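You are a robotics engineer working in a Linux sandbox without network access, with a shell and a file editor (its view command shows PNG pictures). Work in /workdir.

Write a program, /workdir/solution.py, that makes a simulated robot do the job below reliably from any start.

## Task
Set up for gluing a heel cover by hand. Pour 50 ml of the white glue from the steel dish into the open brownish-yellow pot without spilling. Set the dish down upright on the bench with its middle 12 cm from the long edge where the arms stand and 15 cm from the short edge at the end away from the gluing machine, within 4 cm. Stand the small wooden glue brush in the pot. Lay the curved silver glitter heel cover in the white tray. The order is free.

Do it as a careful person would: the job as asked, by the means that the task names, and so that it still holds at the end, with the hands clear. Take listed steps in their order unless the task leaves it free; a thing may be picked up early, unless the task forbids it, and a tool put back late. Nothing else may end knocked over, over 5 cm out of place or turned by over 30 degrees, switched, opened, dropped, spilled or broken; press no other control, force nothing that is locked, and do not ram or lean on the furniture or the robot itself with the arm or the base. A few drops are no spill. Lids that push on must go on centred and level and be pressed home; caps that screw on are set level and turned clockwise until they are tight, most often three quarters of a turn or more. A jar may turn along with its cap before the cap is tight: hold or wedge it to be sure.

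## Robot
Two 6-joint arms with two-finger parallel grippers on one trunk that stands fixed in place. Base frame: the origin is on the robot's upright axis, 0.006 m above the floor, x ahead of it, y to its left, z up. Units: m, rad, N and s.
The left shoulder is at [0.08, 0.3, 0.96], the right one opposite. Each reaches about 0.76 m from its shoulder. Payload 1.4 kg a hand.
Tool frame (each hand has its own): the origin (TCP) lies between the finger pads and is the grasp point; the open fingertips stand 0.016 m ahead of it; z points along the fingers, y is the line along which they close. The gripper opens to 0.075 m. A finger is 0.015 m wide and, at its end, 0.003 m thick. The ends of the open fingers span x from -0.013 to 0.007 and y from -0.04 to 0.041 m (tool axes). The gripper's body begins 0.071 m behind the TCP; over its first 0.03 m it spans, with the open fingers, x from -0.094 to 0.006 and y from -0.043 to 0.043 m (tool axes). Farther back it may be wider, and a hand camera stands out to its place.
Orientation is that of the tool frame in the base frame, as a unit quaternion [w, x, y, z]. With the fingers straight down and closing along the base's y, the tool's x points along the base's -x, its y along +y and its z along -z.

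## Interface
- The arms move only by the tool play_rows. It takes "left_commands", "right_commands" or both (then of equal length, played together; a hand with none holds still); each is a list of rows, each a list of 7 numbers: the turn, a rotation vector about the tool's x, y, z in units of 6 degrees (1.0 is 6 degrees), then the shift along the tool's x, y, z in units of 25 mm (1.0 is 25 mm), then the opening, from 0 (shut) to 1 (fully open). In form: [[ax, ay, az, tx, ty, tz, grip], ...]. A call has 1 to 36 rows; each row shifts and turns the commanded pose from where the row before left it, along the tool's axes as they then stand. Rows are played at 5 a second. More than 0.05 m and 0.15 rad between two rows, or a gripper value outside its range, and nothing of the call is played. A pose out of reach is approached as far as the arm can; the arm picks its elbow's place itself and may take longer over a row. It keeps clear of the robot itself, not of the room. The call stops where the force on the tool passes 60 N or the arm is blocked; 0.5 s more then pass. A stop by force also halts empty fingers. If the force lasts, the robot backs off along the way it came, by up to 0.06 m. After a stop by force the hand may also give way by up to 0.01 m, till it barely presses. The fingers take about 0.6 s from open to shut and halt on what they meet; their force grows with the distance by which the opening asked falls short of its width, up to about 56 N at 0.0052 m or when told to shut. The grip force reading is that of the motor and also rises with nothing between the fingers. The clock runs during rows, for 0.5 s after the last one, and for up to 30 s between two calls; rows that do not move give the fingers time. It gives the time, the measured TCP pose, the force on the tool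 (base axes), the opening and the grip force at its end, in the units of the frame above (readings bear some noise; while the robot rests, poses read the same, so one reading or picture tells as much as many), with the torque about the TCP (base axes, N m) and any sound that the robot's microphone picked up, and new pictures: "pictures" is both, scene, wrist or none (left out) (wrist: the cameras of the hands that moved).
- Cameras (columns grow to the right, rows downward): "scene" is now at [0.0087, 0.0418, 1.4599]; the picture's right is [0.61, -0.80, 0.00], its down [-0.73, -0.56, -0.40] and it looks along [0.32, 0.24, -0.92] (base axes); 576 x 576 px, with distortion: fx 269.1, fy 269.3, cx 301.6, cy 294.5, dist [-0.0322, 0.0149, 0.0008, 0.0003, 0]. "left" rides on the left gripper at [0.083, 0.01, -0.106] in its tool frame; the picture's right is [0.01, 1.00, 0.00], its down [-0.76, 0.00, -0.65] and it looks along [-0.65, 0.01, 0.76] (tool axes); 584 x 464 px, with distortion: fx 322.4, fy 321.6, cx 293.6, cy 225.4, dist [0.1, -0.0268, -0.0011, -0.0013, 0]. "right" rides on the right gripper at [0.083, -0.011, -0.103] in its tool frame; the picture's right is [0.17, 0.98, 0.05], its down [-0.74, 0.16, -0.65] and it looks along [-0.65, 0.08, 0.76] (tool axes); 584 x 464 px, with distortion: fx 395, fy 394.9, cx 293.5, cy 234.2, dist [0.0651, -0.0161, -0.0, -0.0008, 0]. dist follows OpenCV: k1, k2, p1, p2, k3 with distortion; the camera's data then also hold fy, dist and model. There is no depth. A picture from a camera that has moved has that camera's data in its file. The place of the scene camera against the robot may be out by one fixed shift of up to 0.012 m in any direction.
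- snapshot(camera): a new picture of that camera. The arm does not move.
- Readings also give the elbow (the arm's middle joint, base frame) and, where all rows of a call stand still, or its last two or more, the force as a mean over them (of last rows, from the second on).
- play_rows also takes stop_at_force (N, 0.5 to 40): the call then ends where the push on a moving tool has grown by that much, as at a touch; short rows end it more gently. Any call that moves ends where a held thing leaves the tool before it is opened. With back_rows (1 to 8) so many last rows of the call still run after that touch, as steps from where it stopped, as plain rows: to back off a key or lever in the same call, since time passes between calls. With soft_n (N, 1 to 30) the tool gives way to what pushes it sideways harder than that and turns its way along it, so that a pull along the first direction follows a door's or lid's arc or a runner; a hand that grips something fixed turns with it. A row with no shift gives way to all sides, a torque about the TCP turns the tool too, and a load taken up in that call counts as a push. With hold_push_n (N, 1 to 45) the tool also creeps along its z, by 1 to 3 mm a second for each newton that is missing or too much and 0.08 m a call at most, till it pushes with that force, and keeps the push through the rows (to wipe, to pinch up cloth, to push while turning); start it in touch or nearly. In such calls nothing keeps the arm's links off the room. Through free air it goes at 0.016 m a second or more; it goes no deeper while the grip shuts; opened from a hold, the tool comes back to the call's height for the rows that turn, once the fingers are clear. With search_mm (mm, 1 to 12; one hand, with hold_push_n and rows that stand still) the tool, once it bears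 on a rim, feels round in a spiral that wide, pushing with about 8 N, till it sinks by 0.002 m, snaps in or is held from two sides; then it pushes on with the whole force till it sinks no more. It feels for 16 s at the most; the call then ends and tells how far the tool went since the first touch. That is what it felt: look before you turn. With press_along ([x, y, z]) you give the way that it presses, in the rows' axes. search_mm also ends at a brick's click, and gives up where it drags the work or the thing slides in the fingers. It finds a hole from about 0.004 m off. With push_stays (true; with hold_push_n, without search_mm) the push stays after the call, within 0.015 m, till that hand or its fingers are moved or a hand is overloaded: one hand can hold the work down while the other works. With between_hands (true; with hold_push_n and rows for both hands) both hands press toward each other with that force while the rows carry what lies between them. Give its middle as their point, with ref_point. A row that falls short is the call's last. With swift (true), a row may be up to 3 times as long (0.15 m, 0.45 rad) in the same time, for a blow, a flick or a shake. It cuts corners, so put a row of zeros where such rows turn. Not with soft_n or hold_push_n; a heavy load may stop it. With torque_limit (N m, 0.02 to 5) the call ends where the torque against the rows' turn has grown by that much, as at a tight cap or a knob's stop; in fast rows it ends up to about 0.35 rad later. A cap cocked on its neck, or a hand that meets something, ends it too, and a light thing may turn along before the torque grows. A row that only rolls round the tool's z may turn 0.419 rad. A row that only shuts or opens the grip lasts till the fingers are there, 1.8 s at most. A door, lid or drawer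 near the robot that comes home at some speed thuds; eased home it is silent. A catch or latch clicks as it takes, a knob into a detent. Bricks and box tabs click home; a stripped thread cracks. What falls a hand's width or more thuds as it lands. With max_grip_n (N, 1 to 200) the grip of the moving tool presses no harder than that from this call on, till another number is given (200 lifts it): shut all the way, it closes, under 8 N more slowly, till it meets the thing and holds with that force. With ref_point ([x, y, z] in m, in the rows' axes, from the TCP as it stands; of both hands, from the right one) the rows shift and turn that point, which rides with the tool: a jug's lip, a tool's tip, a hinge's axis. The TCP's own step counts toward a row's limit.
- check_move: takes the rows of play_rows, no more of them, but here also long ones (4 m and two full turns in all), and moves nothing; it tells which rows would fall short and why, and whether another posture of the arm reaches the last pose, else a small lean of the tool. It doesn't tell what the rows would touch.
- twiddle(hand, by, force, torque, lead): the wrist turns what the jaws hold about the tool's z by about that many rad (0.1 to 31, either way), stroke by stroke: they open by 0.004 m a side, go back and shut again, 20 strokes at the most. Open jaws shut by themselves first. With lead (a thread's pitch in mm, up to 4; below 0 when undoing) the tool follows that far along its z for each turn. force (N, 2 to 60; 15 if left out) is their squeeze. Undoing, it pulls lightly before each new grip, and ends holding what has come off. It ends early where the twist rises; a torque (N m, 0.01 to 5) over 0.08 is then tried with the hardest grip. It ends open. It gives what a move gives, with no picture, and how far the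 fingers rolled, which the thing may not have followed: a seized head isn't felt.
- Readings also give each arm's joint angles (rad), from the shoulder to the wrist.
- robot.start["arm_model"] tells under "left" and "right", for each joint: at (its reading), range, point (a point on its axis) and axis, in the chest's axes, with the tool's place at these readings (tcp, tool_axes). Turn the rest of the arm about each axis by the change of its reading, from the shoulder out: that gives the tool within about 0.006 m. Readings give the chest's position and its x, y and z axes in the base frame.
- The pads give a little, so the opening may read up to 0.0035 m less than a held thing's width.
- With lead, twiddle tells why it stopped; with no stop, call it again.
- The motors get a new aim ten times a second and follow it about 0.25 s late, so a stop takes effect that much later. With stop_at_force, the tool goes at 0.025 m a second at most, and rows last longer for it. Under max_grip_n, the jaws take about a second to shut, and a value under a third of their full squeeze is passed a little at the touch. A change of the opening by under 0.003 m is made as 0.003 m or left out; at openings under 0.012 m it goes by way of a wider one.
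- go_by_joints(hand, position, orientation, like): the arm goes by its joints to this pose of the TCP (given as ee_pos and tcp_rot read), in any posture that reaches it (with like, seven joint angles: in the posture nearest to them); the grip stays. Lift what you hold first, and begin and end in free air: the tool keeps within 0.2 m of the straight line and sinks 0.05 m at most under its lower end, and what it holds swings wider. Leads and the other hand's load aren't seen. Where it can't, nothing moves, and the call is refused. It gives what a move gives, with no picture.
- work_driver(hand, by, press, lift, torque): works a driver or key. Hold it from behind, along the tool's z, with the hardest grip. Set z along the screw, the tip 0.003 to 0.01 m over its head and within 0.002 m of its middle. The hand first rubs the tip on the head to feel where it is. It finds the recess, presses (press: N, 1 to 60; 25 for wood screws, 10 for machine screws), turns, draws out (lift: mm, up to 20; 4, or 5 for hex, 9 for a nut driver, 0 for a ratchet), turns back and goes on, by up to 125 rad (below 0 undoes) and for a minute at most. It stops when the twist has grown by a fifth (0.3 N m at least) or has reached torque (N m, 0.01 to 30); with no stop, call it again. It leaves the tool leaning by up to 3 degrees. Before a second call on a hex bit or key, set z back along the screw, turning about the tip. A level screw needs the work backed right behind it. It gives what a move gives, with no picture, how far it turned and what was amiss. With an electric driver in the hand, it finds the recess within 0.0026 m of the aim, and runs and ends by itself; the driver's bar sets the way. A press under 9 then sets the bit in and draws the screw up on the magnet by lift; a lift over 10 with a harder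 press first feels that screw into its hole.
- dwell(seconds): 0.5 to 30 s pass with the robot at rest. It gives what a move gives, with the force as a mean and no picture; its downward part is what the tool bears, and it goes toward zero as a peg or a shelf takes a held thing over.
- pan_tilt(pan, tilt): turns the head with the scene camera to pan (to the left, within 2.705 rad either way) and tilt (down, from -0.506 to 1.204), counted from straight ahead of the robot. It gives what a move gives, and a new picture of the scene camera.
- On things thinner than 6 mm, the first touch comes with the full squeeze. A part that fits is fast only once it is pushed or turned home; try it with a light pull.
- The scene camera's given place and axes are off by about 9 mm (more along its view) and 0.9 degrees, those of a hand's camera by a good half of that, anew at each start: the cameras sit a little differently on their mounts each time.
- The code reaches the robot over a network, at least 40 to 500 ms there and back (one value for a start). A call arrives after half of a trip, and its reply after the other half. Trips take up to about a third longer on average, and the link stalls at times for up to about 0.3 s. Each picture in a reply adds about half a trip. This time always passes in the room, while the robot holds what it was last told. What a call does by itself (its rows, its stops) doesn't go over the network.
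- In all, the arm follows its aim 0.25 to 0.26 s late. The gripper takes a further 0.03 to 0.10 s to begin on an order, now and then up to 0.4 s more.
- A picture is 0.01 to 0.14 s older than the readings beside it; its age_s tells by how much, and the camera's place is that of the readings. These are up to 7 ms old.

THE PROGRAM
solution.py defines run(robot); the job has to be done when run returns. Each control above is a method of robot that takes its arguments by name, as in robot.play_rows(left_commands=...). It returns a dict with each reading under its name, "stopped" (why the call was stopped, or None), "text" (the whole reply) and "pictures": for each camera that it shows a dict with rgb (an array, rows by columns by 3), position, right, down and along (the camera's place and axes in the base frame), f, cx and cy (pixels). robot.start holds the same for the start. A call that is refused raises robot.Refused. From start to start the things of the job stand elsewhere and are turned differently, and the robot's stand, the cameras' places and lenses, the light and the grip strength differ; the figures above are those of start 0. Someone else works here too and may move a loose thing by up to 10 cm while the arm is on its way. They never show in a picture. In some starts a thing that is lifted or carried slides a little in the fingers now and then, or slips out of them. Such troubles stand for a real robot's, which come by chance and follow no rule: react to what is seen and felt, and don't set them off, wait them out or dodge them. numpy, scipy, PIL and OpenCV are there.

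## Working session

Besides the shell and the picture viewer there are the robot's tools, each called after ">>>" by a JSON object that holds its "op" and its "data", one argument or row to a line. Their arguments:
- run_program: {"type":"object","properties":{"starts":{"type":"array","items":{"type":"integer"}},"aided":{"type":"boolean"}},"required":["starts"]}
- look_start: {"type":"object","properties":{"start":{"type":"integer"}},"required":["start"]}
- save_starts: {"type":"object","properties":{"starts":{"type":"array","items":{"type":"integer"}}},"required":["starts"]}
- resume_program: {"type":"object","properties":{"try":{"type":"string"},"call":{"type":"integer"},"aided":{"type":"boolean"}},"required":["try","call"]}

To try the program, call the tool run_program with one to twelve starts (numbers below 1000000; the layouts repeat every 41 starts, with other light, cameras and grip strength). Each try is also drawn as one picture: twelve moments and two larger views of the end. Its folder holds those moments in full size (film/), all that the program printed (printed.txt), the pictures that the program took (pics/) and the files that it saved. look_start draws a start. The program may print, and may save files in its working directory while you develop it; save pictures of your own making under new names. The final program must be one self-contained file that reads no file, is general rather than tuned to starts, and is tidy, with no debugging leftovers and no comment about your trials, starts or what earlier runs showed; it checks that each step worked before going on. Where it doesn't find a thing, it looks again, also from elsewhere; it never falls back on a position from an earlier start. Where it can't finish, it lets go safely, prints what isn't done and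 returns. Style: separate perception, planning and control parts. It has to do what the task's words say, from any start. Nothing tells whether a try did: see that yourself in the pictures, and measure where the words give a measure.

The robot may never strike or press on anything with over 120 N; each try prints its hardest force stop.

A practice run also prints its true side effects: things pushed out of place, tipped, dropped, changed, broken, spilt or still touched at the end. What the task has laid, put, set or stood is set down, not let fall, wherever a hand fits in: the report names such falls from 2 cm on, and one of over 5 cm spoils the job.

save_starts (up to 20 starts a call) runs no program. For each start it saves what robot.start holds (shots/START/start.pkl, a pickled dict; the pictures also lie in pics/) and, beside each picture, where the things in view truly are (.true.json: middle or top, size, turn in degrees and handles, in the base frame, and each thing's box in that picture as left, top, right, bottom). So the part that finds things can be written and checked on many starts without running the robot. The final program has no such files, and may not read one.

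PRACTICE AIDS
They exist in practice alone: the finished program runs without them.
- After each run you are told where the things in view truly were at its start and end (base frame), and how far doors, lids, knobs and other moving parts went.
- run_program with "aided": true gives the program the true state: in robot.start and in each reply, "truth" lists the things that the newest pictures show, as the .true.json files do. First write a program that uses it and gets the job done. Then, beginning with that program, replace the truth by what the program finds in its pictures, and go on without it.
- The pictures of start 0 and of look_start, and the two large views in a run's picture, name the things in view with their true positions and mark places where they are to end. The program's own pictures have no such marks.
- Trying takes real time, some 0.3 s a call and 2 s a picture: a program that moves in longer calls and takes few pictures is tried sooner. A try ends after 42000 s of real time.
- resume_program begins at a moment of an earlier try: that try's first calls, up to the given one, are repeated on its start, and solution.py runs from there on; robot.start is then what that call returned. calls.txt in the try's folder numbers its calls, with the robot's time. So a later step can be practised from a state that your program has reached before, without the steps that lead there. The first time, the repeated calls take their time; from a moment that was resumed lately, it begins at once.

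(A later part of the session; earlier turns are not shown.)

```bash
cd /workdir; cat src/00_head.py src/60_plans.py
```

```text
"""Sets up a bench for gluing a heel cover.

The nearer hand lays the cover in the tray.  The right hand pours 50 ml of glue
from the dish into the pot, with the left hand's camera watching, sets the dish
down by the bench's corner and stands the brush in the pot.  The head camera
finds things roughly, the hand cameras measure them.

Parts: geometry, perception, planning, control, and the job that joins them.
"""
import copy
import itertools
import math
from collections import namedtuple
from contextlib import suppress
from math import radians

import cv2
import numpy as np
from scipy.optimize import brentq, least_squares, minimize
from scipy.spatial.transform import Rotation

# What the task asks for (ml, m).
POUR_ML = 50.0
POUR_SHORT = 4.0        # more is poured if it falls shorter
GOAL_FROM_FRONT = 0.12
GOAL_FROM_END = 0.15

# Nominal shapes (m); their common scale is measured.
Shape = namedtuple("Shape", "name top foot height wall depth")
DISH = Shape("dish", top=0.0512, foot=0.0385, height=0.0415, wall=0.001, depth=0.039)
POT = Shape("pot", top=0.0365, foot=0.0335, height=0.0860, wall=0.002, depth=0.082)
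GLUE_HEAD = 0.0028      # how high glue stands over a lip without running
GLUE_CREEP = 0.0013     # how far it climbs a slope that it wets
TRAY_SIZE = np.array([0.170, 0.100, 0.030])
BRUSH_LENGTH = 0.115
BRUSH_RADIUS = 0.005
BENCH_HEIGHT = 0.75     # a first guess only
STRIP_WIDTH = 0.267     # bare wood between the bench's front edge and the mat

FULL_OPENING = 0.075
TRUNK = np.array([(-0.1, -0.415, 0.795), (0.16, 0.415, 0.858)])      # the plate that bears the arms


class Trouble(Exception):
    """A step could not be done as planned."""


class PastMending(Trouble):
    """Another try wouldn't help."""


class Moved(Trouble):
    """A thing is no longer where the plan has it."""


# =============================================================================
# Geometry
# =============================================================================
UP = np.array([0.0, 0.0, 1.0])
FLAT = np.array([1.0, 1.0, 0.0])
FINGERS_DOWN = np.diag([-1.0, 1.0, -1.0])


def unit(v):
    return np.asarray(v, float) / np.linalg.norm(v, axis=-1, keepdims=True)


def turn(vector):
    """Rotation matrix of a rotation vector."""
    return cv2.Rodrigues(np.asarray(vector, float))[0]


def turn_vector(matrix):
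    return Rotation.from_matrix(matrix).as_rotvec()


def turn_x(angle):
    return turn([angle, 0, 0])


def turn_y(angle):
    return turn([0, angle, 0])


def turn_z(angle):
    return turn([0, 0, angle])


def angle_between(a, b):
    return math.atan2(np.linalg.norm(np.cross(a, b)), np.dot(a, b))


def turn_onto(a, b):
    """The least rotation that takes direction a to direction b."""
    axis = np.cross(a, b)
    return turn(axis / max(np.linalg.norm(axis), 1e-12) * angle_between(a, b))


def heading(angle):
    return np.array([math.cos(angle), math.sin(angle), 0.0])


def bearing(v):
    return math.atan2(v[1], v[0])


def apart(a, b):
    """Horizontal distance."""
    return math.hypot(a[0] - b[0], a[1] - b[1])


def box_distance(points, box):
    beyond = np.maximum(box[0] - points, points - box[1])
    return np.linalg.norm(np.maximum(beyond, 0), axis=-1) + np.minimum(beyond.max(-1), 0)


class Pose(namedtuple("Pose", "p R")):
    """A place and a set of axes."""

    def __matmul__(self, other):
        return Pose(self.p + self.R @ other.p, self.R @ other.R)

    def inverse(self):
        return Pose(-self.R.T @ self.p, self.R.T)

    def to_world(self, points):
        return np.asarray(points, float) @ self.R.T + self.p

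    def to_local(self, points):
        return (np.asarray(points, float) - self.p) @ self.R

    def shifted(self, by):
        return Pose(self.p + by, self.R)

    def raised(self, by):
        return Pose(self.p + UP * by, self.R)

    def turned(self, rotation, about):
        return Pose(about + rotation @ (self.p - about), rotation @ self.R)

    def toward(self, other, share):
        return Pose(self.p + (other.p - self.p) * share,
                    self.R @ turn(turn_vector(self.R.T @ other.R) * share))

    def gap(self, other):
        """Distance and angle to another pose."""
        cosine = (np.trace(self.R.T @ other.R) - 1) / 2
        return np.linalg.norm(other.p - self.p), math.acos(min(1.0, max(-1.0, cosine)))


# ---- grasps and placings ----------------------------------------------------
def reaches(model, *poses):
    return all(model.slack(pose) > 0.07 for pose in poses)


def tightness(gap, ample):
    """A cost that grows as a clearance shrinks below an ample one."""
    return max(0.0, 1 - gap / ample) ** 2


def lifted(model, room, pose, height, load=None):
    """The pose raised, and drawn toward the shoulder or off the trunk as far as need be, or None."""
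    inward = -heading(model.outward(pose.p))
    for nearer, ahead in ((0, 0), (0.15, 0), (0.3, 0), (0, 0.3), (0.3, 0.3), (0, 0.6), (0.5, 0.5)):
        option = pose.shifted((UP + inward * nearer + heading(0) * ahead) * height)
        if reaches(model, option) and (load is None or free_gap(model, room, option, 0.01, load) > 0) \
                and all(room.clearance(model.balls(pose.toward(option, share), 0.01)) > 0.006 for share in (0.5, 1)):
            return option
    return None


def cost_of(option):
    """An option is None if it is impossible, else a tuple that begins with its cost."""
    return option[0] if option else math.inf


def ranked(options):
    """The possible options, cheapest first."""
    return sorted((option for option in options if cost_of(option) < math.inf), key=cost_of)


def cheapest(options):
    return next(iter(ranked(options)), None)


# The cover is pinched up into a fold, with both fingertips pressing on it.
FOLD_OPENING = 0.060
FOLD_PRESS = 0.026      # how far the command goes beyond the touch
FOLD_LIFT = 0.11
FOLD_POINT = np.array([0.002, 0.0, TIP_AHEAD])
FOLD_LOAD = np.array([(0.0, side * 0.03, 0.055, 0.025) for side in (-1, 1)])

CoverPlan = namedtuple("CoverPlan", "cost grasp flip pitch")


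def fold_pose(cover, flip, pitch, lean=0.0):
    axes = cover.R @ turn_z(flip + math.pi / 2) @ turn_x(lean) @ turn_y(-pitch) @ FINGERS_DOWN
    return Pose(cover.to_world([0, -0.003, 0]) - axes @ FOLD_POINT, axes)


def laying_opening(tool):
    """How far the fingers open in the tray: the less, the more the lower one would dig in."""
    return FOLD_OPENING * (1.07 - 1.1 * abs(tool.R[2, 1]))


def plan_laying(model, room, tray, flip, pitch):
    """The cost and tool pose for laying the held cover along the tray, or None."""
    options = []
    off_trunk = heading(0) + UP
    changes = itertools.product((0, -0.15, 0.15), np.arange(-3, 4) * 0.17, np.arange(-4, 5) * 0.12, (0, 0.007, 0.014))
    for cost, (skew, more, lean, dodge) in sorted((np.abs(c) @ [2, 1.2, 2.5, 45], c) for c in changes):
        if cost > cost_of(cheapest(options)):
            break
        for end in (0, math.pi):
            cover = tray @ Pose(UP * (0.004 - TRAY_SIZE[2]) * room.bench.scale, turn_z(end + skew))
            tool = fold_pose(cover.shifted(cover.R[:, 1] * 0.01 + off_trunk * dodge), flip, pitch + more, lean)
            if reaches(model, tool.raised(0.05), tool.raised(-0.015)):
                gap = room.clearance(model.balls(tool, laying_opening(tool)))
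                if gap > 0.002 and lifted(model, room, tool, FOLD_LIFT, FOLD_LOAD):
                    options.append((cost + 3 * tightness(gap, 0.015), tool))
    return cheapest(options)


def plan_cover(model, room, cover, tray):
    """How an arm best takes the cover to the tray, or None."""
    options = []
    for pitch, flip in itertools.product((0, 0.17, -0.17, 0.34, -0.34, 0.51, -0.51), (0, math.pi)):
        grasp = fold_pose(cover, flip, pitch)
        gap = room.clearance(model.balls(grasp, FOLD_OPENING))
        cost = 1.5 * abs(pitch) + 3 * tightness(gap, 0.015) + tightness(model.slack(grasp), 0.3)
        if gap < 0.002 or cost > cost_of(cheapest(options)):
            continue
        if reaches(model, grasp.raised(-FOLD_PRESS - 0.015), grasp, grasp.raised(0.045)) \
                and lifted(model, room, grasp, FOLD_LIFT):
            laying = plan_laying(model, room, tray, flip, pitch)
            if laying:
                options.append(CoverPlan(cost + laying[0], grasp, flip, pitch))
    return cheapest(options)


# The brush is taken near its handle's end, if it can be with the fingers slanted toward its head.
BRUSH_OPENING = 0.026
BRUSH_LIFT = 0.07
BRUSH_OVER_RIM = 0.025
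REGRASP_COST = 1.0

BrushPlan = namedtuple("BrushPlan", "cost grasp stopover")      # with a stopover it is laid down and taken anew


def brush_load(in_hand, scale):
    return as_balls(in_hand.to_world(np.outer([-0.4, 0, 0.22, 0.42], [BRUSH_LENGTH * scale, 0, 0])), 0.011)


def brush_hold(scale, flip, slant, from_end):
    """The tool's pose in the frame of the brush."""
    axes = turn_y(-slant) @ turn_z(flip) @ FINGERS_DOWN
    tips = [from_end - BRUSH_LENGTH * scale / 2, 0, -BRUSH_RADIUS]
    return Pose(tips - axes @ [0.001 - 0.006 * axes[2, 0], 0, TIP_AHEAD], axes)


def plan_standing(model, room, pot, in_hand, least_slack=0.06):
    """The cost and tool pose for standing the held brush in the pot, or None."""
    options = []
    floor = pot.centre - UP * POT.depth * pot.scale
    slants = [(0.0, 0.0)] + list(itertools.product((0.15, 0.28), np.arange(8) * math.pi / 4))
    for drop, (slant, side), spin in itertools.product((0.002, 0.009), slants, np.arange(40) * math.pi / 20):
        cost = 40 * drop + abs(slant - 0.15)
        if cost > cost_of(cheapest(options)):
            continue
        axes = turn(heading(side) * slant) @ turn_z(spin) @ turn_y(math.pi / 2)
        middle = floor + UP * (drop - axes[2, 0] * BRUSH_LENGTH * pot.scale / 2) - axes[:, 0] * FLAT * 0.02
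        tool = Pose(middle, axes) @ in_hand.inverse()
        above = over_rim(tool, pot)
        if all(model.slack(pose) > least_slack for pose in (tool, above)):
            gap = min(room.clearance(model.balls(pose, BRUSH_OPENING)) for pose in (tool, above))
            slack = min(map(model.slack, (tool, above)))
            if gap > 0.002:
                options.append((cost + 3 * tightness(gap, 0.014) + tightness(slack, 0.3), tool))
    return cheapest(options)


def over_rim(release, pot):
    return release.raised(pot.height + BRUSH_OVER_RIM)


def plan_glance(model, room, above, load):
    """A pose beside one over the pot, so that the fingers don't hide the pot."""
    ahead = unit(above.R[:, 2] * FLAT)
    poses = [above.shifted(turn_z(way) @ ahead * by) for way, by in ((2.0, 0.08), (-2.0, 0.08), (math.pi, 0.1))]
    return next((pose for pose in poses if reaches(model, pose) and free_gap(model, room, pose, 0.01, load) > 0.012),
                above)


def cost_at_brush(model, room, tool):
    """What it costs to have the fingers round the lying brush; infinite if they can't be."""
    if not (reaches(model, tool.raised(0.04), tool.raised(-0.015)) and lifted(model, room, tool, BRUSH_LIFT)):
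        return math.inf
    gap = min(room.clearance(model.balls(tool.raised(z), BRUSH_OPENING)) for z in (0, 0.04))
    return 3 * tightness(gap, 0.012) if gap > 0.002 else math.inf


def plan_stopover(model, room, brush, holds):
    """How to lay the brush where one of the holds, given with their costs, can be had, or None."""
    bench, grasps, best = room.bench, [], None
    for from_end, flip, slant, lean in itertools.product((0.05, 0.02), (0, math.pi), np.arange(-4, 5) * 0.2,
                                                         np.arange(-3, 4) * 0.13):
        grasp = brush @ Pose(np.zeros(3), turn_x(lean)) @ brush_hold(bench.scale, flip, slant, from_end)
        grasps.append((cost_at_brush(model, room, grasp) + 2 * abs(lean) + 0.3 * abs(slant), grasp))
    grasps = ranked(grasps)[:8]
    for x, y, way in itertools.product(np.arange(-0.6, -0.25, 0.05), (0.07, 0.11, 0.15), np.arange(-4, 5) * 0.4):
        spot = bench.frame.to_world([x, y, BRUSH_RADIUS])
        laid = Pose(spot, turn_z(model.outward(spot) + way))
        if room.clearance(brush_load(laid.raised(0.026), bench.scale)) < 0.018:
            continue
        onward = min(cost + cost_at_brush(model, room, laid @ hold) for cost, hold in holds)
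        for cost, grasp in grasps:
            cost += onward + apart(spot, brush.p) + REGRASP_COST
            if cost < cost_of(best):
                stopover = laid @ brush.inverse() @ grasp
                best = cheapest([best, BrushPlan(cost + cost_at_brush(model, room, stopover), grasp, stopover)])
    return best


def plan_brush(model, room, brush, pot):
    """How to take the brush to the pot, or None.  The room is without the brush.

    If it can be, the hand's camera ends up above the fingers, where it sees the pot.
    """
    return plan_brush_with(model, room, brush, pot, 0.0) or plan_brush_with(model, room, brush, pot, math.pi)


def plan_brush_with(model, room, brush, pot, flip):
    holds, options = [], []
    for from_end, slant in itertools.product((0.024, 0.016), np.arange(-1, 5) * 0.2):
        hold = brush_hold(pot.scale, flip, slant, from_end)
        standing = plan_standing(model, room, pot, hold.inverse(), least_slack=0.14)
        if standing:
            holds.append((standing[0] + 0.5 * abs(slant - 0.6) + 100 * (0.024 - from_end), hold))
    for (cost, hold), lean in itertools.product(holds, np.arange(-2, 3) * 0.14):
        grasp = brush @ Pose(np.zeros(3), turn_x(lean)) @ hold
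        options.append(BrushPlan(cost + 2 * abs(lean) + cost_at_brush(model, room, grasp), grasp, None))
    if cost_of(cheapest(options)) > cost_of(cheapest(holds)) + REGRASP_COST:
        options.append(plan_stopover(model, room, brush, ranked(holds)[:4]))
    return cheapest(options)


# The dish is held by its wall, above the glue, and tipped over the far side of its rim.
WALL_OPENING = 0.028
LEAST_HOLD = 0.009      # of the fingertips under the rim
DISH_LIFT = 0.11
WALL_POINT = np.array([0.0, 0.0, 0.008])
LIP_BEYOND = 0.010      # the lip's place past the pot's middle, as glue runs back under it
POUR_GAP = 0.008        # between the dish's foot and the pot's rim
UNAIMED_RISE = 0.02     # so much higher it stays till it has been seen beside the pot

Pour = namedtuple("Pour", "cost lip bearing")    # the lip's way from the dish's middle, in tool axes


def tilt_keeping(dish, ml):
    """The tilt at which so much glue stays in the dish."""
    most = radians(72)
    if dish.capacity(most, GLUE_HEAD) > ml:
        return most
    return brentq(lambda tilt: dish.capacity(tilt, GLUE_HEAD) - ml, 0.0, most, xtol=1e-3)


def wall_grasp(dish, side, pitch, flip):
    slope = math.atan(dish.flare)
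    axes = turn_z(side) @ turn_y(slope) @ turn_z(flip + math.pi / 2) @ turn_y(-pitch) @ FINGERS_DOWN
    overlap = 0.008 * math.cos(pitch) + 0.007 * abs(math.sin(pitch))
    depth = np.clip(dish.level * dish.scale - 0.002, 0.011, 0.025) - overlap
    return Pose(dish.wall(side, depth / dish.scale) - axes @ WALL_POINT, axes)


def hold_depth(in_hand):
    """How far the fingertips reach under the held dish's rim."""
    return max((in_hand.p - [x, 0, TIP_AHEAD]) @ in_hand.axis for x in ArmModel.FINGER[0, 1:3])


def backed_off(grasp, by):
    """A pose on the way along which the fingers come onto the dish's wall."""
    return grasp.shifted(unit(UP - grasp.R[:, 1] * grasp.R[2, 1] - grasp.R[:, 2] * 0.7) * by)


def pour_pose(in_hand, pour, pot, tilt):
    """The tool pose that holds the dish at a tilt with its lip over the pot."""
    across = unit(np.cross(in_hand.axis, pour.lip))
    out = np.cross(across, in_hand.axis)
    lip = Pose(in_hand.centre + out * in_hand.radius, np.c_[out, across, in_hand.axis])
    under = max(in_hand.height * (math.cos(tilt) - in_hand.flare * math.sin(tilt)), 0.008)
    place = pot.centre + heading(pour.bearing) * LIP_BEYOND + UP * (under + POUR_GAP)
    return Pose(place, turn_z(pour.bearing) @ turn_y(tilt)) @ lip.inverse()


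def plan_pour(model, room, in_hand, pot, tilt, eye):
    """Over which side of the dish and in which direction to pour, in sight of an eye, or None."""
    options = []
    opposite = unit(in_hand.centre - WALL_POINT)
    ring = np.arange(8) * math.pi / 4
    for aside, toward in itertools.product(np.arange(-4, 5) * 0.3, np.arange(24) * math.pi / 12):
        pour = Pour(0.0, turn(in_hand.axis * aside) @ opposite, toward)
        poses = [pour_pose(in_hand, pour, pot, angle) for angle in np.linspace(tilt + 0.12, 0, 4)]
        slack = min(map(model.slack, poses + [poses[-1].raised(UNAIMED_RISE + 0.025)]))
        if slack < 0.09:
            continue
        bodies = [model.balls(pose, 0.0) for pose in poses]
        gap = min(map(room.clearance, bodies))
        if gap > 0.008:
            seen = 0.0
            for pose, body in zip(poses[:3], bodies):
                dish = in_hand.carried(pose)
                both = np.vstack([body, as_balls(dish.wall(ring, 0.02, 0.02), 0.024)])
                seen += share_in_sight(eye, pot.wall(ring, 0.0), both) + 0.4 * share_in_sight(eye, dish.hull(), body)
            averted = max(angle_between(poses[1].R @ in_hand.axis, eye - pot.p) - radians(55), 0)
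            options.append(pour._replace(cost=0.25 * abs(aside) + 4.2 - seen + 10 * averted
                                         + 2 * tightness(gap, 0.035) + 2 * tightness(slack, 0.4)))
    return cheapest(options)


def level_carry(model, room, in_hand, start, end):
    """Tool poses that take the dish, level and high over the bench, to above a pose."""
    first, last = (model.kinematics.angles(model.as_read(pose)) for pose in (start, end))
    if first is None or last is None:
        raise Trouble("a pose is out of reach")
    ends = np.array([pose.to_world(in_hand.centre) for pose in (start, end)])
    ends[:, 2] = np.maximum(ends[:, 2], room.bench.z + in_hand.height + DISH_LIFT)
    poses = []
    for angles, centre in zip(np.linspace(first, last, 16), np.linspace(*ends, 16)):
        axes = model.as_true(model.kinematics.tool(angles)).R
        axes = turn_onto(axes @ in_hand.axis, UP) @ axes
        pose = Pose(centre - axes @ in_hand.centre, axes)
        nearer = (pose.shifted(-heading(model.outward(pose.p)) * by) for by in np.arange(0, 0.12, 0.005))
        poses.append(next((option for option in nearer if reaches(model, option)), None))
        if poses[-1] is None or room.clearance(model.balls(poses[-1], 0.0)) < 0:
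            raise Trouble("no clear way for the dish")
    return poses


def plan_set_down(model, room, in_hand, tool, spot):
    """The cost and tool pose for standing the held dish at a spot or close by, or None."""
    options = []
    level = turn_onto(tool.R @ in_hand.axis, UP) @ tool.R
    shifts = [np.zeros(3)] + [heading(a * math.pi / 4) * by for by in (0.01, 0.015, 0.02, 0.025) for a in range(8)]
    for shift in shifts:
        centre = spot + shift + UP * in_hand.height
        rim = in_hand.but(centre=centre, axis=UP).wall(np.arange(12)[:, None] * math.pi / 6, [0, 0.028])
        free = room.clearance(as_balls(rim.reshape(-1, 3), 0.0))
        cost = 60 * np.linalg.norm(shift) + 3 * tightness(free, 0.011)
        if free < 0.002 or cost > cost_of(cheapest(options)):
            continue
        for lean, spin in itertools.product((0, 0.06, 0.12), np.arange(-6, 7) * 0.25):
            if cost + 20 * lean > cost_of(cheapest(options)):
                break
            axes = turn(np.cross(heading(model.outward(spot)), UP) * lean) @ turn_z(spin) @ level
            pose = Pose(centre + UP * lean * DISH.foot - axes @ in_hand.centre, axes)
            if reaches(model, pose.raised(-0.012), pose.raised(0.03), backed_off(pose, 0.04)) \
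                    and lifted(model, room, pose, DISH_LIFT):
                gap = room.clearance(model.balls(pose, WALL_OPENING))
                if gap > 0.004:
                    options.append((cost + 20 * lean + 0.1 * abs(spin) + 2 * tightness(gap, 0.02)
                                    + tightness(model.slack(pose), 0.3), pose))
    return cheapest(options)


def cost_at_dish(model, room, grasp):
    """What it costs to have the fingers on the dish's wall; infinite if they can't be."""
    if not (reaches(model, grasp, backed_off(grasp, 0.08)) and lifted(model, room, grasp, DISH_LIFT)):
        return math.inf
    gap = min(room.clearance(model.balls(backed_off(grasp, by), WALL_OPENING)) for by in (0, 0.04, 0.08))
    return 2 * tightness(gap, 0.025) + tightness(model.slack(grasp), 0.3) if gap > 0.005 else math.inf


def plan_dish(model, room, dish, plan_use=None):
    """The cost and pose of a grasp for setting the dish down at its goal, or None.  The room is without it.

    `plan_use` plans a use of the dish as it sits in the hand.  That comes first, even if it takes a second grasp.
    """
    options = []
    for pitch, flip in itertools.product(np.arange(7) * 0.17, (0, math.pi)):
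        grasps = [wall_grasp(dish, side, pitch, flip) for side in np.arange(24) * math.pi / 12]
        grasps = ranked((0.8 * pitch + cost_at_dish(model, room, grasp), grasp) for grasp in grasps)[:4]
        if not grasps:
            continue
        in_hand = dish.carried(grasps[0][1].inverse())
        use = cost_of(plan_use(in_hand)) if plan_use else 0.0
        for cost, grasp in grasps:
            if cost + use < cost_of(cheapest(options)):
                down = cost_of(plan_set_down(model, room, in_hand, grasp, room.bench.goal))
                options.append((cost + use + min(down, 4 * REGRASP_COST if plan_use else math.inf), grasp))
    return cheapest(options)


def plan_watch(model, room, pot):
    """A pose from which a hand's camera shows the pot and the air above it."""
    return plan_look(model, room, pot.centre + UP * 0.03, 0.105, 0.41, slope=radians(36), veer=-0.6)
```

```bash
cd /workdir; cat src/40_kin.py src/50_room.py
```

```text
# =============================================================================
# Planning
# =============================================================================
class Kinematics:
    """Closed-form kinematics of one arm.

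    Its angles are: swing, shoulder, elbow, wrist pitch, wrist yaw and roll.
    """

    def __init__(self, model, chest):
        used = [0, 1, 3, 4, 5, 6]
        point = np.array(model["point"])[used] + chest
        axis = np.array(model["axis"])[used]
        tool = Pose(np.array(model["tcp"]) + chest, np.array(model["tool_axes"]).T)
        wrist = point[4] + axis[4] * ((point[5] - point[4]) @ axis[4])
        self.base = np.r_[point[0, :2], point[1, 2]]
        self.lengths = [apart(point[0], point[1]), np.linalg.norm(point[2] - point[1]),
                        np.linalg.norm(point[3] - point[2]), np.linalg.norm(wrist - point[3])]
        self.wrist = tool.to_local(wrist)
        now = self.angles(tool)
        link = turn_z(now[0]) @ turn_y(now[1:4].sum())
        own_axes = [UP, link[:, 1], link[:, 1], link[:, 1], link[:, 0], tool.R[:, 2]]
        sign = np.sign((axis * own_axes).sum(1))
        room = np.array(model["range"])[used] - np.array(model["at"])[used, None]
        self.low, self.high = np.sort(now[:, None] + sign[:, None] * room, axis=1).T
        self.low[2] = 0.2       # the elbow stays bent

    def angles(self, tool):
        offset, upper, fore, link = self.lengths
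        x, y, z = tool.p + tool.R @ self.wrist - self.base
        swing = math.atan2(y, x)
        axes = turn_z(-swing) @ tool.R
        pitch = math.atan2(axes[0, 2], axes[2, 2]) % (2 * math.pi)
        out, rise = math.hypot(x, y) - offset - link * math.sin(pitch), z - link * math.cos(pitch)
        cosine = (out * out + rise * rise - upper ** 2 - fore ** 2) / (2 * upper * fore)
        if abs(cosine) > 1:
            return None
        elbow = math.acos(cosine)
        shoulder = math.atan2(out, rise) - math.atan2(fore * math.sin(elbow), upper + fore * cosine)
        return np.array([swing, shoulder, elbow, pitch - shoulder - elbow,
                         -math.asin(min(1.0, max(-1.0, axes[1, 2]))), math.atan2(axes[1, 0], axes[1, 1])])

    def joints(self, angles):
        """Where the shoulder, the elbow and the two wrist joints are."""
        slopes = np.r_[math.pi / 2, np.cumsum(angles[1:4])]
        out, rise = np.cumsum(self.lengths * np.sin(slopes)), np.cumsum(self.lengths * np.cos(slopes))
        return self.base + out[:, None] * heading(angles[0]) + rise[:, None] * UP

    def tool(self, angles):
        axes = turn_z(angles[0]) @ turn_y(angles[1:4].sum()) @ turn_x(angles[4]) @ turn_z(angles[5])
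        return Pose(self.joints(angles)[-1] - axes @ self.wrist, axes)

    def slack(self, tool):
        """How far (rad) the joint nearest its end is from it; below 0 if out of reach.

        A nearly straight elbow counts by the reach that it has left, a decimetre for a radian.
        """
        angles = self.angles(tool)
        if angles is None:
            return -1.0
        stretch = sum(self.lengths[1:3]) * (math.cos(self.low[2] / 2) - math.cos(angles[2] / 2)) / 0.1
        return min((angles - self.low).min(), (self.high - angles).min(), stretch)


class ArmModel:
    """An arm's reach and bulk, and what has been learnt about the errors of its readings."""

    # Sections of a finger: z, x from, x to, thickness.
    FINGER = np.array([(0.016, -0.001, 0.007, 0.003), (-0.010, -0.016, 0.003, 0.012),
                       (-0.040, -0.042, -0.004, 0.028), (-0.071, -0.075, -0.011, 0.044)])
    # Balls (tool axes) that the robot itself keeps off its trunk.
    GUARDED = np.array([(0.082, 0.0, -0.121, 0.026), (-0.044, 0.0, -0.168, 0.034)] + [
        (x, side * y, z, 0.023) for side in (-1, 1)
        for x, y, z in ((-0.078, 0.044, -0.06), (-0.007, 0.044, -0.053), (-0.005, 0.028, -0.008))])

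    def __init__(self, kinematics, camera):
        self.kinematics = kinematics
        self.mount = camera.pose            # the hand camera in the tool's frame, as given
        top = camera.rays([camera.lens[0, 2], 12])[0]
        self.sight_limit = math.atan2(-top[0], top[2])      # the picture's top, from the tool's z
        self.camera_shift = np.zeros(3)     # the error of that place
        self.droop = np.zeros(3)            # read against true orientation, in the arm's plane
        self.offset = np.zeros(3)           # true against read position
        self.berth = 0.0                    # kept from the trunk, beyond what the robot keeps

    def error(self, tool):
        swing = bearing(tool.to_world(self.kinematics.wrist) - self.kinematics.base)
        return turn(turn_z(swing) @ self.droop)

    def as_read(self, tool):
        return Pose(tool.p - self.offset, self.error(tool.shifted(-self.offset)) @ tool.R)

    def as_true(self, tool):
        return Pose(tool.p + self.offset, self.error(tool).T @ tool.R)

    def learn_upright(self, tool, seen_up):
        """Correct the droop from how a plumb line appears with the tool at this pose."""
        swing = bearing(tool.to_world(self.kinematics.wrist) - self.kinematics.base)
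        self.droop = self.droop + turn_z(-swing) @ turn_vector(turn_onto(UP, seen_up))

    def camera(self, tool):
        return tool @ self.mount.shifted(self.camera_shift)

    def slack(self, tool):
        """The joints' slack, or the way left to the trunk (a decimetre for a radian) if that is less."""
        read = self.as_read(tool)
        gap = (box_distance(read.to_world(self.GUARDED[:, :3]), TRUNK) - self.GUARDED[:, 3]).min()
        return min(self.kinematics.slack(read), (gap - self.berth) / 0.1)

    def outward(self, point):
        return bearing(point - self.kinematics.base)

    def hand_hulls(self, opening, margin=0.002):
        """Convex parts that cover the fingers and the gripper's body (tool axes)."""
        hulls = [np.array(list(itertools.product((-0.094, 0.012), (-0.09, 0.09), (-0.064, -0.10))))]
        for side in (-1, 1):
            for pair in zip(self.FINGER, self.FINGER[1:]):
                hulls.append(np.array([(x, side * (opening / 2 + y), z + margin) for z, a, b, thick in pair
                                       for x in (a - margin, b + margin) for y in (-margin, thick + margin)]))
        return hulls

    def hand_balls(self, opening):
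        """Balls (x, y, z, radius in tool axes) that cover the hand but for the fingers' ends."""
        balls = [(-0.044, 0, -0.125, 0.036), (*(self.mount.p - self.mount.R[:, 2] * 0.01), 0.026),
                 (0.035, 0, -0.105, 0.018)]
        for side in (-1, 1):
            balls += [(-0.014, side * (opening / 2 + 0.008), -0.026, 0.014),
                      (-0.032, side * (opening / 2 + 0.018), -0.055, 0.023)]
            balls += [(x, side * 0.028, -0.087, 0.021) for x in (-0.078, -0.044, -0.010)]
        return np.array(balls)

    def balls(self, tool, opening):
        """Balls that cover the hand and the arm (base frame)."""
        hand = self.hand_balls(opening)
        hand[:, :3] = tool.to_world(hand[:, :3])
        angles = self.kinematics.angles(self.as_read(tool))
        if angles is None:
            return hand
        shoulder, elbow, pitch, wrist = self.kinematics.joints(angles)
        arm = np.vstack([np.linspace(shoulder, elbow, 6)[3:], np.linspace(elbow, pitch, 6)[1:], [wrist]])
        return np.vstack([hand, np.c_[arm, np.full(len(arm), 0.048)]])


# ---- the room and free moves ------------------------------------------------
# Boxes in the bench's frame at scale 1: the top, then what stands on the mat, the machine, the shelves.
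BENCH_BOXES = np.array([[(-1.5, 0.0, -0.8), (0.0, 1.0, 0.0)], [(-1.5, 0.23, 0.0), (0.0, 1.0, 0.025)],
                        [(-0.2, 0.27, 0.0), (0.0, 1.0, 0.045)], [(-1.5, 0.27, 0.0), (-0.55, 1.0, 0.09)],
                        [(-1.5, 0.45, 0.0), (0.0, 1.0, 0.13)], [(-0.3, 0.45, 0.0), (0.0, 1.0, 0.25)],
                        [(-1.5, 0.45, 0.0), (-1.15, 1.0, 0.40)], [(0.2, 0.0, -0.8), (0.8, 1.0, 0.8)]])
ARM_BERTH = 0.052       # the robot lets its arms come no closer
NO_LOAD = np.zeros((0, 4))


def as_balls(points, radius):
    return np.c_[points, np.broadcast_to(radius, len(points))]


def carried_balls(pose, balls):
    return np.c_[pose.to_world(balls[:, :3]), balls[:, 3]]


def ball_distance(points, balls):
    return (np.linalg.norm(points[:, None] - balls[:, :3], axis=2) - balls[:, 3]).min(1)


def share_in_sight(eye, points, balls):
    """The share of the points that no ball hides from the eye."""
    rays, centres = unit(points - eye), balls[:, :3] - eye
    along = np.clip(rays @ centres.T, 0, np.linalg.norm(points - eye, axis=1)[:, None])
    return (np.linalg.norm(rays[:, None] * along[..., None] - centres, axis=2) > balls[:, 3]).all(1).mean()


def box_corners(box):
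    return np.array(list(itertools.product(*np.transpose(box))))


def vessel_distance(points, vessel):
    """Distance to a vessel, taken as solid."""
    x, y, z = vessel.frame.to_local(points).T
    radius = vessel.radius + vessel.flare * np.clip(z, -vessel.height, 0)
    beyond = np.c_[np.hypot(x, y) - radius, np.maximum(z, -vessel.height - z)]
    return np.linalg.norm(np.maximum(beyond, 0), axis=1) + np.minimum(beyond.max(1), 0)


class Room:
    """What an arm has to keep clear of: the bench, the things on it and the other arm."""

    def __init__(self, bench, places, other_arm):
        self.bench, self.tray, self.other_arm = bench, places.get(TRAY), other_arm
        self.balls = other_arm + [0, 0, 0, ARM_BERTH]
        self.vessels = [place for place in places.values() if isinstance(place, Vessel)]
        if BRUSH in places:
            line = np.linspace(-0.45, 0.45, 7)[:, None] * [BRUSH_LENGTH, 0, 0]
            self.balls = np.vstack([self.balls, as_balls(places[BRUSH].to_world(line), 0.007)])

    def clearance(self, balls):
        points = balls[:, :3]
        gaps = [box_distance(points, TRUNK), ball_distance(points, self.balls)]
        gaps += [vessel_distance(points, vessel) for vessel in self.vessels]
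        if self.bench is None:
            gaps.append(points[:, 2] - BENCH_HEIGHT - 0.16)
        else:
            local = self.bench.frame.to_local(points)[:, None]
            gaps.append(box_distance(local, BENCH_BOXES.swapaxes(0, 1) * self.bench.scale).min(1))
        if self.tray is not None:
            local = self.tray.to_local(points)
            aside = box_distance(local[:, :2], np.outer([-0.5, 0.5], TRAY_SIZE[:2] * self.bench.scale))
            gaps.append(np.hypot(aside, np.maximum(local[:, 2], 0)))
        return (np.min(gaps, axis=0) - balls[:, 3]).min()


def tip_balls(opening):
    return np.array([(0.0, side * (opening / 2 + 0.003), 0.006, 0.010) for side in (-1, 1)])


def free_gap(model, room, tool, opening, load=NO_LOAD):
    """The clearance of the whole arm, with its fingertips and a load (balls in tool axes)."""
    ends = carried_balls(tool, np.vstack([tip_balls(opening), load]))
    return room.clearance(np.vstack([model.balls(tool, opening), ends]))


def plan_route(model, room, start, goal, opening, load):
    """A way through free air by the joints, arched over whatever is in between."""
    first, last = (model.kinematics.angles(model.as_read(pose)) for pose in (start, goal))
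    if first is None or last is None:
        raise Trouble("a pose is out of reach")
    shares = np.linspace(0, 1, int(abs(last - first).max() / 0.08) + 6)
    ends = [min(free_gap(model, room, pose, opening, load) - 0.003, 0.03) for pose in (start, goal)]
    if ends[1] < -0.012:
        raise Trouble("something is in the arm's way")
    wanted = np.interp(shares, [0, 0.3, 0.7, 1], [ends[0], 0.03, 0.03, ends[1]])
    if start.gap(goal)[0] < 0.05:
        wanted = np.minimum(wanted, min(ends))
    routes = []
    for arch in np.arange(0, 0.65, 0.08):
        angles = first + shares[:, None] * (last - first)
        angles[:, 1] -= arch * abs(np.sin(np.pi * shares)) ** 0.6
        poses = [model.as_true(model.kinematics.tool(a)) for a in angles]
        spare = min(free_gap(model, room, pose, opening, load) - least for pose, least in zip(poses, wanted))
        if spare >= 0:
            return poses[1:-1] + [goal]
        routes.append((spare, poses[1:-1] + [goal]))
    spare, poses = max(routes, key=lambda route: route[0])
    if spare < -0.02:
        raise Trouble("no clear way for the arm")
    return poses


def hand_axes(outward, pitch=0.0, roll=0.0):
    """Fingers down with the camera toward the shoulder, then leant outward and rolled."""
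    return turn_z(outward) @ turn_y(-pitch) @ FINGERS_DOWN @ turn_z(roll)


def plan_rest(model):
    """Where an arm waits, high and out of the head camera's way."""
    swing, out = (0.4, 0.29) if model.kinematics.base[1] > 0 else (-0.95, 0.30)
    return model.as_true(Pose(model.kinematics.base + heading(swing) * out + UP * 0.06, hand_axes(swing, 0.15)))


def plan_look(model, room, target, radius, distance, slope=radians(25), veer=0.0):
    """A pose whose camera shows a thing past the fingers.

    If it can, it looks from so far, so much off plumb, and veering so much from the arm's own direction.
    """
    outward, shares = model.outward(target) + veer, np.linspace(0.1, 0.7, 7)
    body = target + box_corners([(-0.4, -0.4, -0.9), (0.4, 0.4, 0)]) * radius
    turns = np.arange(-7, 9) * math.pi / 8
    options = np.array(list(itertools.product((0, 0.15, 0.3, 0.6, -0.15, -0.3), np.arange(-1, 6) * 0.08, turns, turns)))
    costs = abs(options) @ [3, 4, 0.4, 0.15] + (options[:, 0] < 0)
    for farther, flatter, aside, roll in options[np.argsort(costs, kind="stable")]:
        length = distance * (1 + farther)
        slant = max(radians(22), model.sight_limit + math.asin(radius / length))
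        sight = hand_axes(outward + aside, slope + flatter, roll)
        eye, axes = target - sight[:, 2] * length, sight @ turn_y(slant)
        tool = Pose(eye - axes @ model.mount.p, axes)
        if model.slack(tool) > 0.12 and free_gap(model, room, tool, FULL_OPENING) > 0.03 \
                and (box_distance(eye + np.outer(shares, target - eye), TRUNK) > shares * radius).all() \
                and share_in_sight(eye, body, room.other_arm) > 0.7:
            return tool
    raise Trouble("no pose to look from")
```

```bash
cd /workdir; cat src/30_flat.py; cat dev/build.sh dev/ed.py dev/t_x.py dev/t_end.py; ls runs | tail -30
```

```text
# ---- things that lie flat ---------------------------------------------------
def mirrored(half, flip):
    """A closed outline from one half of it."""
    half = np.array(half, float) * 1e-3
    return tuple(map(tuple, np.vstack([half, half[::-1] * flip, half[:1]])))


def paleness(tone):
    return np.maximum(tone @ np.float32([0.3, -1.0, 1.0]), -0.05)


def yellowness(tone):
    return np.maximum(tone @ np.float32([0.3, 0.0, -1.0]), -0.05)


# Outlines run anticlockwise (mm).  The brush's head is toward +x, the cover's back toward +y.
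Pattern = namedtuple("Pattern", "name outline height feature least")
COVER = Pattern("heel cover", mirrored(
    [(0, -14.5), (20, -16.5), (40, -22), (73, -30), (79, -19), (80, -8), (60, 2), (40, 9), (20, 13),
     (0, 14.5)], [-1, 1]), 0.001, paleness, 0.55)
BRUSH = Pattern("brush", mirrored(
    [(-57.5, -3), (-30, -4.8), (0, -4.6), (13, -3.8), (14, -7.5), (31, -7.5), (57.5, -9.5)],
    [1, -1]), BRUSH_RADIUS, yellowness, 0.5)
TRAY = Pattern("tray", mirrored(
    [(-85, -38), (-82, -46), (-73, -50), (73, -50), (82, -46), (85, -38)], [1, -1]), TRAY_SIZE[2], paleness, 0.5)

Sighting = namedtuple("Sighting", "pose size score")


def along_outline(outline, spacing):
    """Evenly spaced points of an outline and its inward normals there."""
    run = np.r_[0, np.cumsum(np.linalg.norm(np.diff(outline, axis=0), axis=1))]
    marks = np.linspace(0, run[-1], int(run[-1] / spacing) + 2)
    points = np.c_[np.interp(marks, run, outline[:, 0]), np.interp(marks, run, outline[:, 1])]
    return (points[1:] + points[:-1]) / 2, unit(np.diff(points, axis=0)) @ [[0, 1], [-1, 0]]


class Chart:
    """A view redrawn from above, as if all that it shows lay in one level plane."""

    def __init__(self, view, frame, xs, ys, cell):
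        self.frame, self.cell, self.corner = frame, cell, np.array([xs[0], ys[0]])
        self.x, self.y = np.meshgrid(np.arange(*xs, cell), np.arange(*ys, cell))
        self.points = frame.to_world(np.stack([self.x, self.y, 0 * self.x], -1))
        pixels = view.project(self.points)
        self.shown = view.shows(pixels)
        self.tone = tones(sample(blur(view.rgb, 0.6), pixels))

    def slopes(self, feature, soft=0.15):
        """The feature's gradient, with all clear edges of about unit length."""
        smooth = blur(feature, 1.0)
        slope = np.stack([cv2.Sobel(smooth, -1, 1, 0), cv2.Sobel(smooth, -1, 0, 1)], -1)
        weight = morph(self.shown, cv2.MORPH_ERODE, 1) / (np.linalg.norm(slope, axis=-1) + soft)
        return (slope * weight[..., None]).astype(np.float32)

    def match(self, outline, slopes, angles, allowed, ample=0.7):
        """Where an outline, higher inside than outside, best follows the slopes.

        Its score suffers if less than an ample share of it shows.
        """
        points, normals = along_outline(outline, self.cell)
        half = int(np.linalg.norm(points, axis=1).max() / self.cell) + 1
        best = (-1.0,)
        for angle in angles:
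            spin = turn_z(angle)[:2, :2].T
            columns, rows = (np.round(points @ spin / self.cell).astype(int) + half).T
            kernel = np.zeros((2 * half + 1, 2 * half + 1, 2), np.float32)
            np.add.at(kernel, (rows, columns), normals @ spin)
            score = allowed * sum(cv2.filter2D(slopes[..., i], -1, kernel[..., i],
                                               borderType=cv2.BORDER_CONSTANT) for i in range(2))
            at = score.argmax()
            best = max(best, (score.flat[at], self.x.flat[at], self.y.flat[at], angle))

        def cells(x):
            return (points @ turn_z(x[2])[:2, :2].T * x[3] + x[:2] - self.corner) / self.cell

        def agreement(x):
            return (sample(slopes, cells(x)) * (normals @ turn_z(x[2])[:2, :2].T)).sum(1).mean()

        start = np.r_[best[1:], 1.0]
        steps = np.vstack([np.zeros(4), np.diag([self.cell, self.cell, 0.03, 0.03])])
        x = minimize(lambda x: 4 * (x[3] - 1) ** 2 - agreement(x), start, method="Nelder-Mead",
                     options=dict(initial_simplex=start + steps, xatol=2e-4, fatol=1e-3)).x
        shown = sample(self.shown.astype(np.float32), cells(x)).mean()
        return Sighting(self.frame @ Pose(np.r_[x[:2], 0], turn_z(x[2])), x[3],
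                        agreement(x) / max(shown, ample))


class Bench(namedtuple("Bench", "frame scale")):
    """The bench top.  Its frame is at the front corner away from the machine, y to the back."""

    @property
    def z(self):
        return self.frame.p[2]

    @property
    def strip(self):
        return STRIP_WIDTH * self.scale

    @property
    def goal(self):
        return self.frame.to_world([-GOAL_FROM_END, GOAL_FROM_FRONT, 0])

    def chart(self, view, height, near=None, reach=0.0):
        """A chart of the bare strip, or of a part of it, with tones taken against the wood's."""
        middle = self.frame.to_world([-0.5, 0.15, 0]) if near is None else near
        cell = np.clip(0.7 * np.linalg.norm(middle - view.pose.p) / view.lens[0, 0], 0.0015, 0.0025)
        x, y, _ = self.frame.to_local(middle)
        wide, deep = (0.6, 0.28) if near is None else (reach, reach)
        chart = Chart(view, self.frame.raised(height), (x - wide, x + wide), (y - deep, y + deep), cell)
        bare = chart.tone[chart.shown & (chart.y > 0) & (chart.y < self.strip) & (chart.x < 0)]
        if len(bare) < 500:
            return None
        warmth = bare[:, 1] - bare[:, 2]
        chart.tone -= np.median(bare[warmth >= np.percentile(warmth, 25)], axis=0)
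        return chart


def find_flat(view, bench, pattern, known=None):
    """The pose of a flat thing on the bench, anywhere or not far from a known pose, or None."""
    chart = bench.chart(view, pattern.height * bench.scale, known and known.p, 0.22)
    if chart is None:
        return None
    chart.shown &= (chart.y > -0.06) & (chart.x < -0.005)
    outline, slopes = np.multiply(pattern.outline, bench.scale), chart.slopes(pattern.feature(chart.tone))
    yaw = bearing(bench.frame.R.T @ known.R[:, 0]) if known else 0.0
    half = 90 if pattern is TRAY else 180
    likely = (chart.y > -0.015) * (chart.x < -0.04) * np.where(chart.y < bench.strip - 0.02, 1.0, 0.5)
    found = chart.match(outline, slopes, yaw + np.radians(np.arange(-half, half, 5)), likely,
                        ample=0.45 if pattern is TRAY else 0.7)     # the trunk may hide half of the tray
    least = pattern.least
    if known:
        same = chart.match(outline, slopes, yaw + np.radians([-5, 0, 5]),
                           np.linalg.norm((chart.points - known.p) * FLAT, axis=-1) < 0.02, ample=0.4)
        if same.score >= found.score:
            found, least = same, 0.8 * least
    pose = found.pose if found.score > least else None
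    return pattern is COVER and found.score < 0.7 and find_creased(chart, bench, yaw) or pose


def find_creased(chart, bench, yaw):
    """The pose of a cover that doesn't lie flat, from the two ends of its pale patch, or None."""
    pale = morph(chart.shown & (blur(paleness(chart.tone), 1.0) > 0.3), cv2.MORPH_CLOSE, 2)
    for patch in blobs(pale, 0.0015 / chart.cell ** 2):
        points = np.c_[chart.x[patch], chart.y[patch], np.zeros(patch.sum())]
        middle = points.mean(0)
        _, spread, axes = np.linalg.svd(points - middle, full_matrices=False)
        along = (points - middle) @ axes[0] * np.sign(axes[0] @ heading(yaw))
        ends = [points[abs(along - at) < 0.008] for at in (-0.032, 0.032)]
        if len(points) * chart.cell ** 2 < 0.0065 and 0 < middle[1] < bench.strip and spread[0] > 1.35 * spread[1] \
                and min(map(len, ends)) > 10:
            first, last = (end.mean(0) for end in ends)
            return chart.frame @ Pose((first + last) / 2, turn_z(bearing(last - first)))
    return None


def cover_share(view, tray, scale):
    """The share of the tray's smooth floor that shows the cover's edges and glitter."""
    span = np.outer(TRAY_SIZE[:2] / 2 - 0.018, [-scale, scale])
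    chart = Chart(view, tray.raised((0.012 - TRAY_SIZE[2]) * scale), *span, 0.001)
    sight = chart.points[..., None, :] + (view.pose.p - chart.points)[..., None, :] * np.linspace(0.1, 0.7, 13)[:, None]
    clear = box_distance(sight, TRUNK).min(-1) > 0.012
    detail = np.linalg.norm(blur(chart.tone, 1.0) - blur(chart.tone, 2.5), axis=-1)[chart.shown & clear]
    return (detail > 0.018).mean() if len(detail) else 0.0


def changed_share(before, after):
    """The share of a vessel's opening that looks unlike it did, narrow fringes aside."""
    change, inside = after[0] - before[0], before[1]
    change -= np.median(change[inside], axis=0)
    return morph(inside & (np.linalg.norm(change, axis=-1) > 0.25), cv2.MORPH_OPEN, 1).sum() / inside.sum()


def peak(strength, places, width):
    """The height of a curve's highest peak, and its place."""
    near = slice(max(strength.argmax() - width, 0), strength.argmax() + width + 1)
    return strength.max(), np.average(places[near], weights=strength[near] ** 4 + 1e-18)


def find_edge(chart, axis, around, span, reach=0.03):
    """How clearly and where, near a guess, the colour changes along a whole straight line of the chart."""
    tone, shown = (a if axis == 0 else a.swapaxes(0, 1) for a in (chart.tone, chart.shown))
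    across, along = (chart.x[0], chart.y[:, 0]) if axis == 0 else (chart.y[:, 0], chart.x[0])
    rows = (along > span[0]) & (along < span[1])
    smooth = cv2.blur(tone[rows], (1, 9)) * np.float32([0.5, 2, 2])
    step = np.linalg.norm(smooth[:, 4:] - smooth[:, :-4], axis=-1)
    step *= shown[rows, 4:] & shown[rows, :-4]
    strength = (step / (step + 0.15)).mean(0) * np.exp(-((across[2:-2] - around) / reach) ** 2)
    return peak(strength, across[2:-2], 2)


def find_shore(view, frame, span):
    """How clearly and where, along a frame's x axis, a sharp step or a dark line marks the glue's edge."""
    chart = Chart(view, frame, np.add(span, [-0.007, 0.007]), (-0.02, 0.02), 0.0007)
    light = cv2.blur(chart.tone[..., 0], (1, 7))
    fine = blur(light, 1.0) - blur(light, 3.0)
    line, step = np.median(-fine, axis=0), np.median(np.gradient(fine, axis=1), axis=0)
    return peak(np.hypot(np.maximum(line, 0), 4 * step)[10:-10], chart.x[0, 10:-10], 4)


def read_tilt(view, dish, expected_axis):
    """The tilt of a pouring dish, from how far the glue's surface reaches from the lip to the floor, or None."""
    lip = dish.p + unit(np.cross(np.cross(UP, dish.axis), dish.axis)) * (DISH.top - DISH.wall) * dish.scale
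    depth = DISH.depth * dish.scale
    tilts = angle_between(expected_axis, UP) + np.radians([15, -4])     # it can sag in the fingers, but hardly rise
    span = depth / np.sin(np.maximum(tilts, radians(25))) + GLUE_CREEP
    clear, width = max(find_shore(view, Pose(lip, turn_z(bearing(-expected_axis) + skew)), span)
                       for skew in np.arange(-4, 5) * 0.05)
    return math.asin(min(depth / (width - GLUE_CREEP), 1)) if clear > 0.009 else None


def find_bench(view):
    """The bench, from the corner of its white mat and its own edges, or None."""
    chart = Chart(view, Pose(UP * BENCH_HEIGHT, np.eye(3)), (0.1, 1.5), (-0.8, 0.7), 0.005)
    usual, bright = np.percentile(chart.tone[chart.shown, 0], [40, 97])
    white = np.clip(((chart.tone[..., 0] - usual) / (bright - usual) - 0.3) * 2, 0, 1) * chart.shown
    middle = np.array([-0.2, 0.1])
    corner = np.array([(-0.6, 0.0), (0.0, 0.0), (0.0, 0.45)]) - middle
    mat = chart.match(corner, chart.slopes(white, 0.8), np.radians(np.arange(-135, 0, 1.5)),
                      blur(white, 12) > 0.15)
    if mat.score < 0.3:
        return None
    frame = mat.pose @ Pose(np.r_[-middle * mat.size - [0, STRIP_WIDTH], 0], np.eye(3))
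    chart = Chart(view, frame, (-0.65, 0.1), (-0.1, 0.36), 0.002)
    front, back = (find_edge(chart, 1, y, (-0.6, -0.02))[1] for y in (0.0, STRIP_WIDTH))
    corner = frame.to_world([find_edge(chart, 0, 0.005, (0.02, 0.24))[1], front, 0])
    # A larger bench is also higher, so the strip's apparent width gives both.
    eye = view.pose.p[2]
    size = (back - front) / STRIP_WIDTH / (eye - BENCH_HEIGHT)
    scale = size * eye / (1 + size * BENCH_HEIGHT)
    return Bench(Pose(view.at_height(corner, BENCH_HEIGHT * scale), frame.R), scale)


def find_vessel(view, bench, shape, near=None, reach=0.12):
    """A vessel that stands on the bench, found by its colour and then its outline, or None."""
    chart = bench.chart(view, shape.height * bench.scale * 0.6, near, reach + 0.05)
    if chart is None:
        return None
    if shape is POT:
        like = np.clip(-chart.tone[..., 2] / 0.8, 0, 1) * (chart.tone[..., 0] < 0.15) * chart.shown
    else:
        like = np.clip(paleness(chart.tone) / 0.25, 0, 1) * chart.shown
    inner, outer = (cv2.filter2D(like, -1, kernel / kernel.sum())
                    for kernel in (disc(shape.top * 0.95 / chart.cell), disc(shape.top * 1.5 / chart.cell)))
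    score = (inner - outer) * ((chart.y > 0) & (chart.y < bench.strip + 0.05) & (chart.x < 0))
    finder, found = VesselFinder(view), []
    while score.max() > 0.1 and len(found) < 5:
        spot = chart.points.reshape(-1, 3)[score.argmax()]
        score[np.linalg.norm(chart.points - spot, axis=-1) < 0.06] = 0
        guess = Vessel(shape, bench.scale, spot + UP * shape.height * bench.scale * 0.4,
                       level=0.022 if shape is DISH else None)
        vessel = finder.find_filled(guess, 0.025) if shape is DISH else finder.find(guess, 0.025)
        if vessel and abs(vessel.centre[2] - guess.centre[2]) > 0.12 * (view.pose.p[2] - bench.z):
            vessel = None
        if vessel and vessel.support > 0.85:
            return vessel
        found.append(vessel)
    return max((v for v in found if v and v.support > 0.68), key=lambda v: v.support, default=None)


#!/bin/bash
cd /workdir; cat src/[0-9]*.py > solution.py
for f in "$@"; do cat dev/$f >> solution.py; done
python -m py_compile solution.py && wc -l solution.py

def sub(path, old, new, count=1):
    path='/workdir/'+path; s=open(path).read(); assert old in s,(path,old); open(path,'w').write(s.replace(old,new,count))
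def between(path, a, b, new):
    path='/workdir/'+path; s=open(path).read(); i=s.index(a); j=s.index(b,i) if b else len(s); open(path,'w').write(s[:i]+new+s[j:])
H,W,V,F,K,R,P,A,S,J=('src/'+n+'.py' for n in ('00_head','10_view','20_vessel','30_flat','40_kin','50_room','60_plans','70_arm','80_scene','90_job'))
from lib import *
L=load('041_start6383'); i=[i for i,(t,o) in enumerate(L) if t=='StandBrush' and 'tools' in o][2]
w=rebuild(L,i); m=w.hand.model; print(i,m.mount.p,m.mount.R[:,2],np.degrees(m.droop),m.offset)
pot=w.places[POT].shifted([.07,-.029,0]); w.places[POT]=pot; room=w.room(w.hand,BRUSH)
for fe in (.024,.016):
  for s in np.arange(-1,5)*.2:
    h=brush_hold(pot.scale,0,s,fe); st=plan_standing(m,room,pot,h.inverse(),.14)
    b=m.hand_balls(BRUSH_OPENING); print(fe,round(s,1),st and round(st[0],2),'cam gap',mm(h.to_world(b[1,:3])[2]+.005-.026))
p=plan_brush(m,room,w.places[BRUSH],pot); print(p.cost,p.stopover is not None)
br=Pose(np.r_[.318,-.127,w.places[BRUSH].p[2]],turn_z(radians(59))); p=plan_brush(m,room,br,pot); print(p.cost,p.stopover is not None,angle_between(p.grasp.R[:,2],-UP))
from lib import *
for a in sys.argv[1:]:
    s,x,y=a.split(','); print(s, round(1000*apart(true_bench(int(s)).goal,np.array([float(x),float(y),0]))),end=' mm; ')
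037_start3903
037_start4113
037_start4322
037_start4528
037_start4735
037_start4941
037_start5147
037_start5354
037_start5561
038_start3903
038_start4113
038_start4735
038_start5147
038_start5354
038_start5561
039_start6177
039_start6383
039_start6590
039_start6796
039_start7002
039_start7208
039_start7415
039_start7621
039_start7828
039_start8034
039_start8240
039_start8442
041_start6177
041_start6383
041_start8442
```

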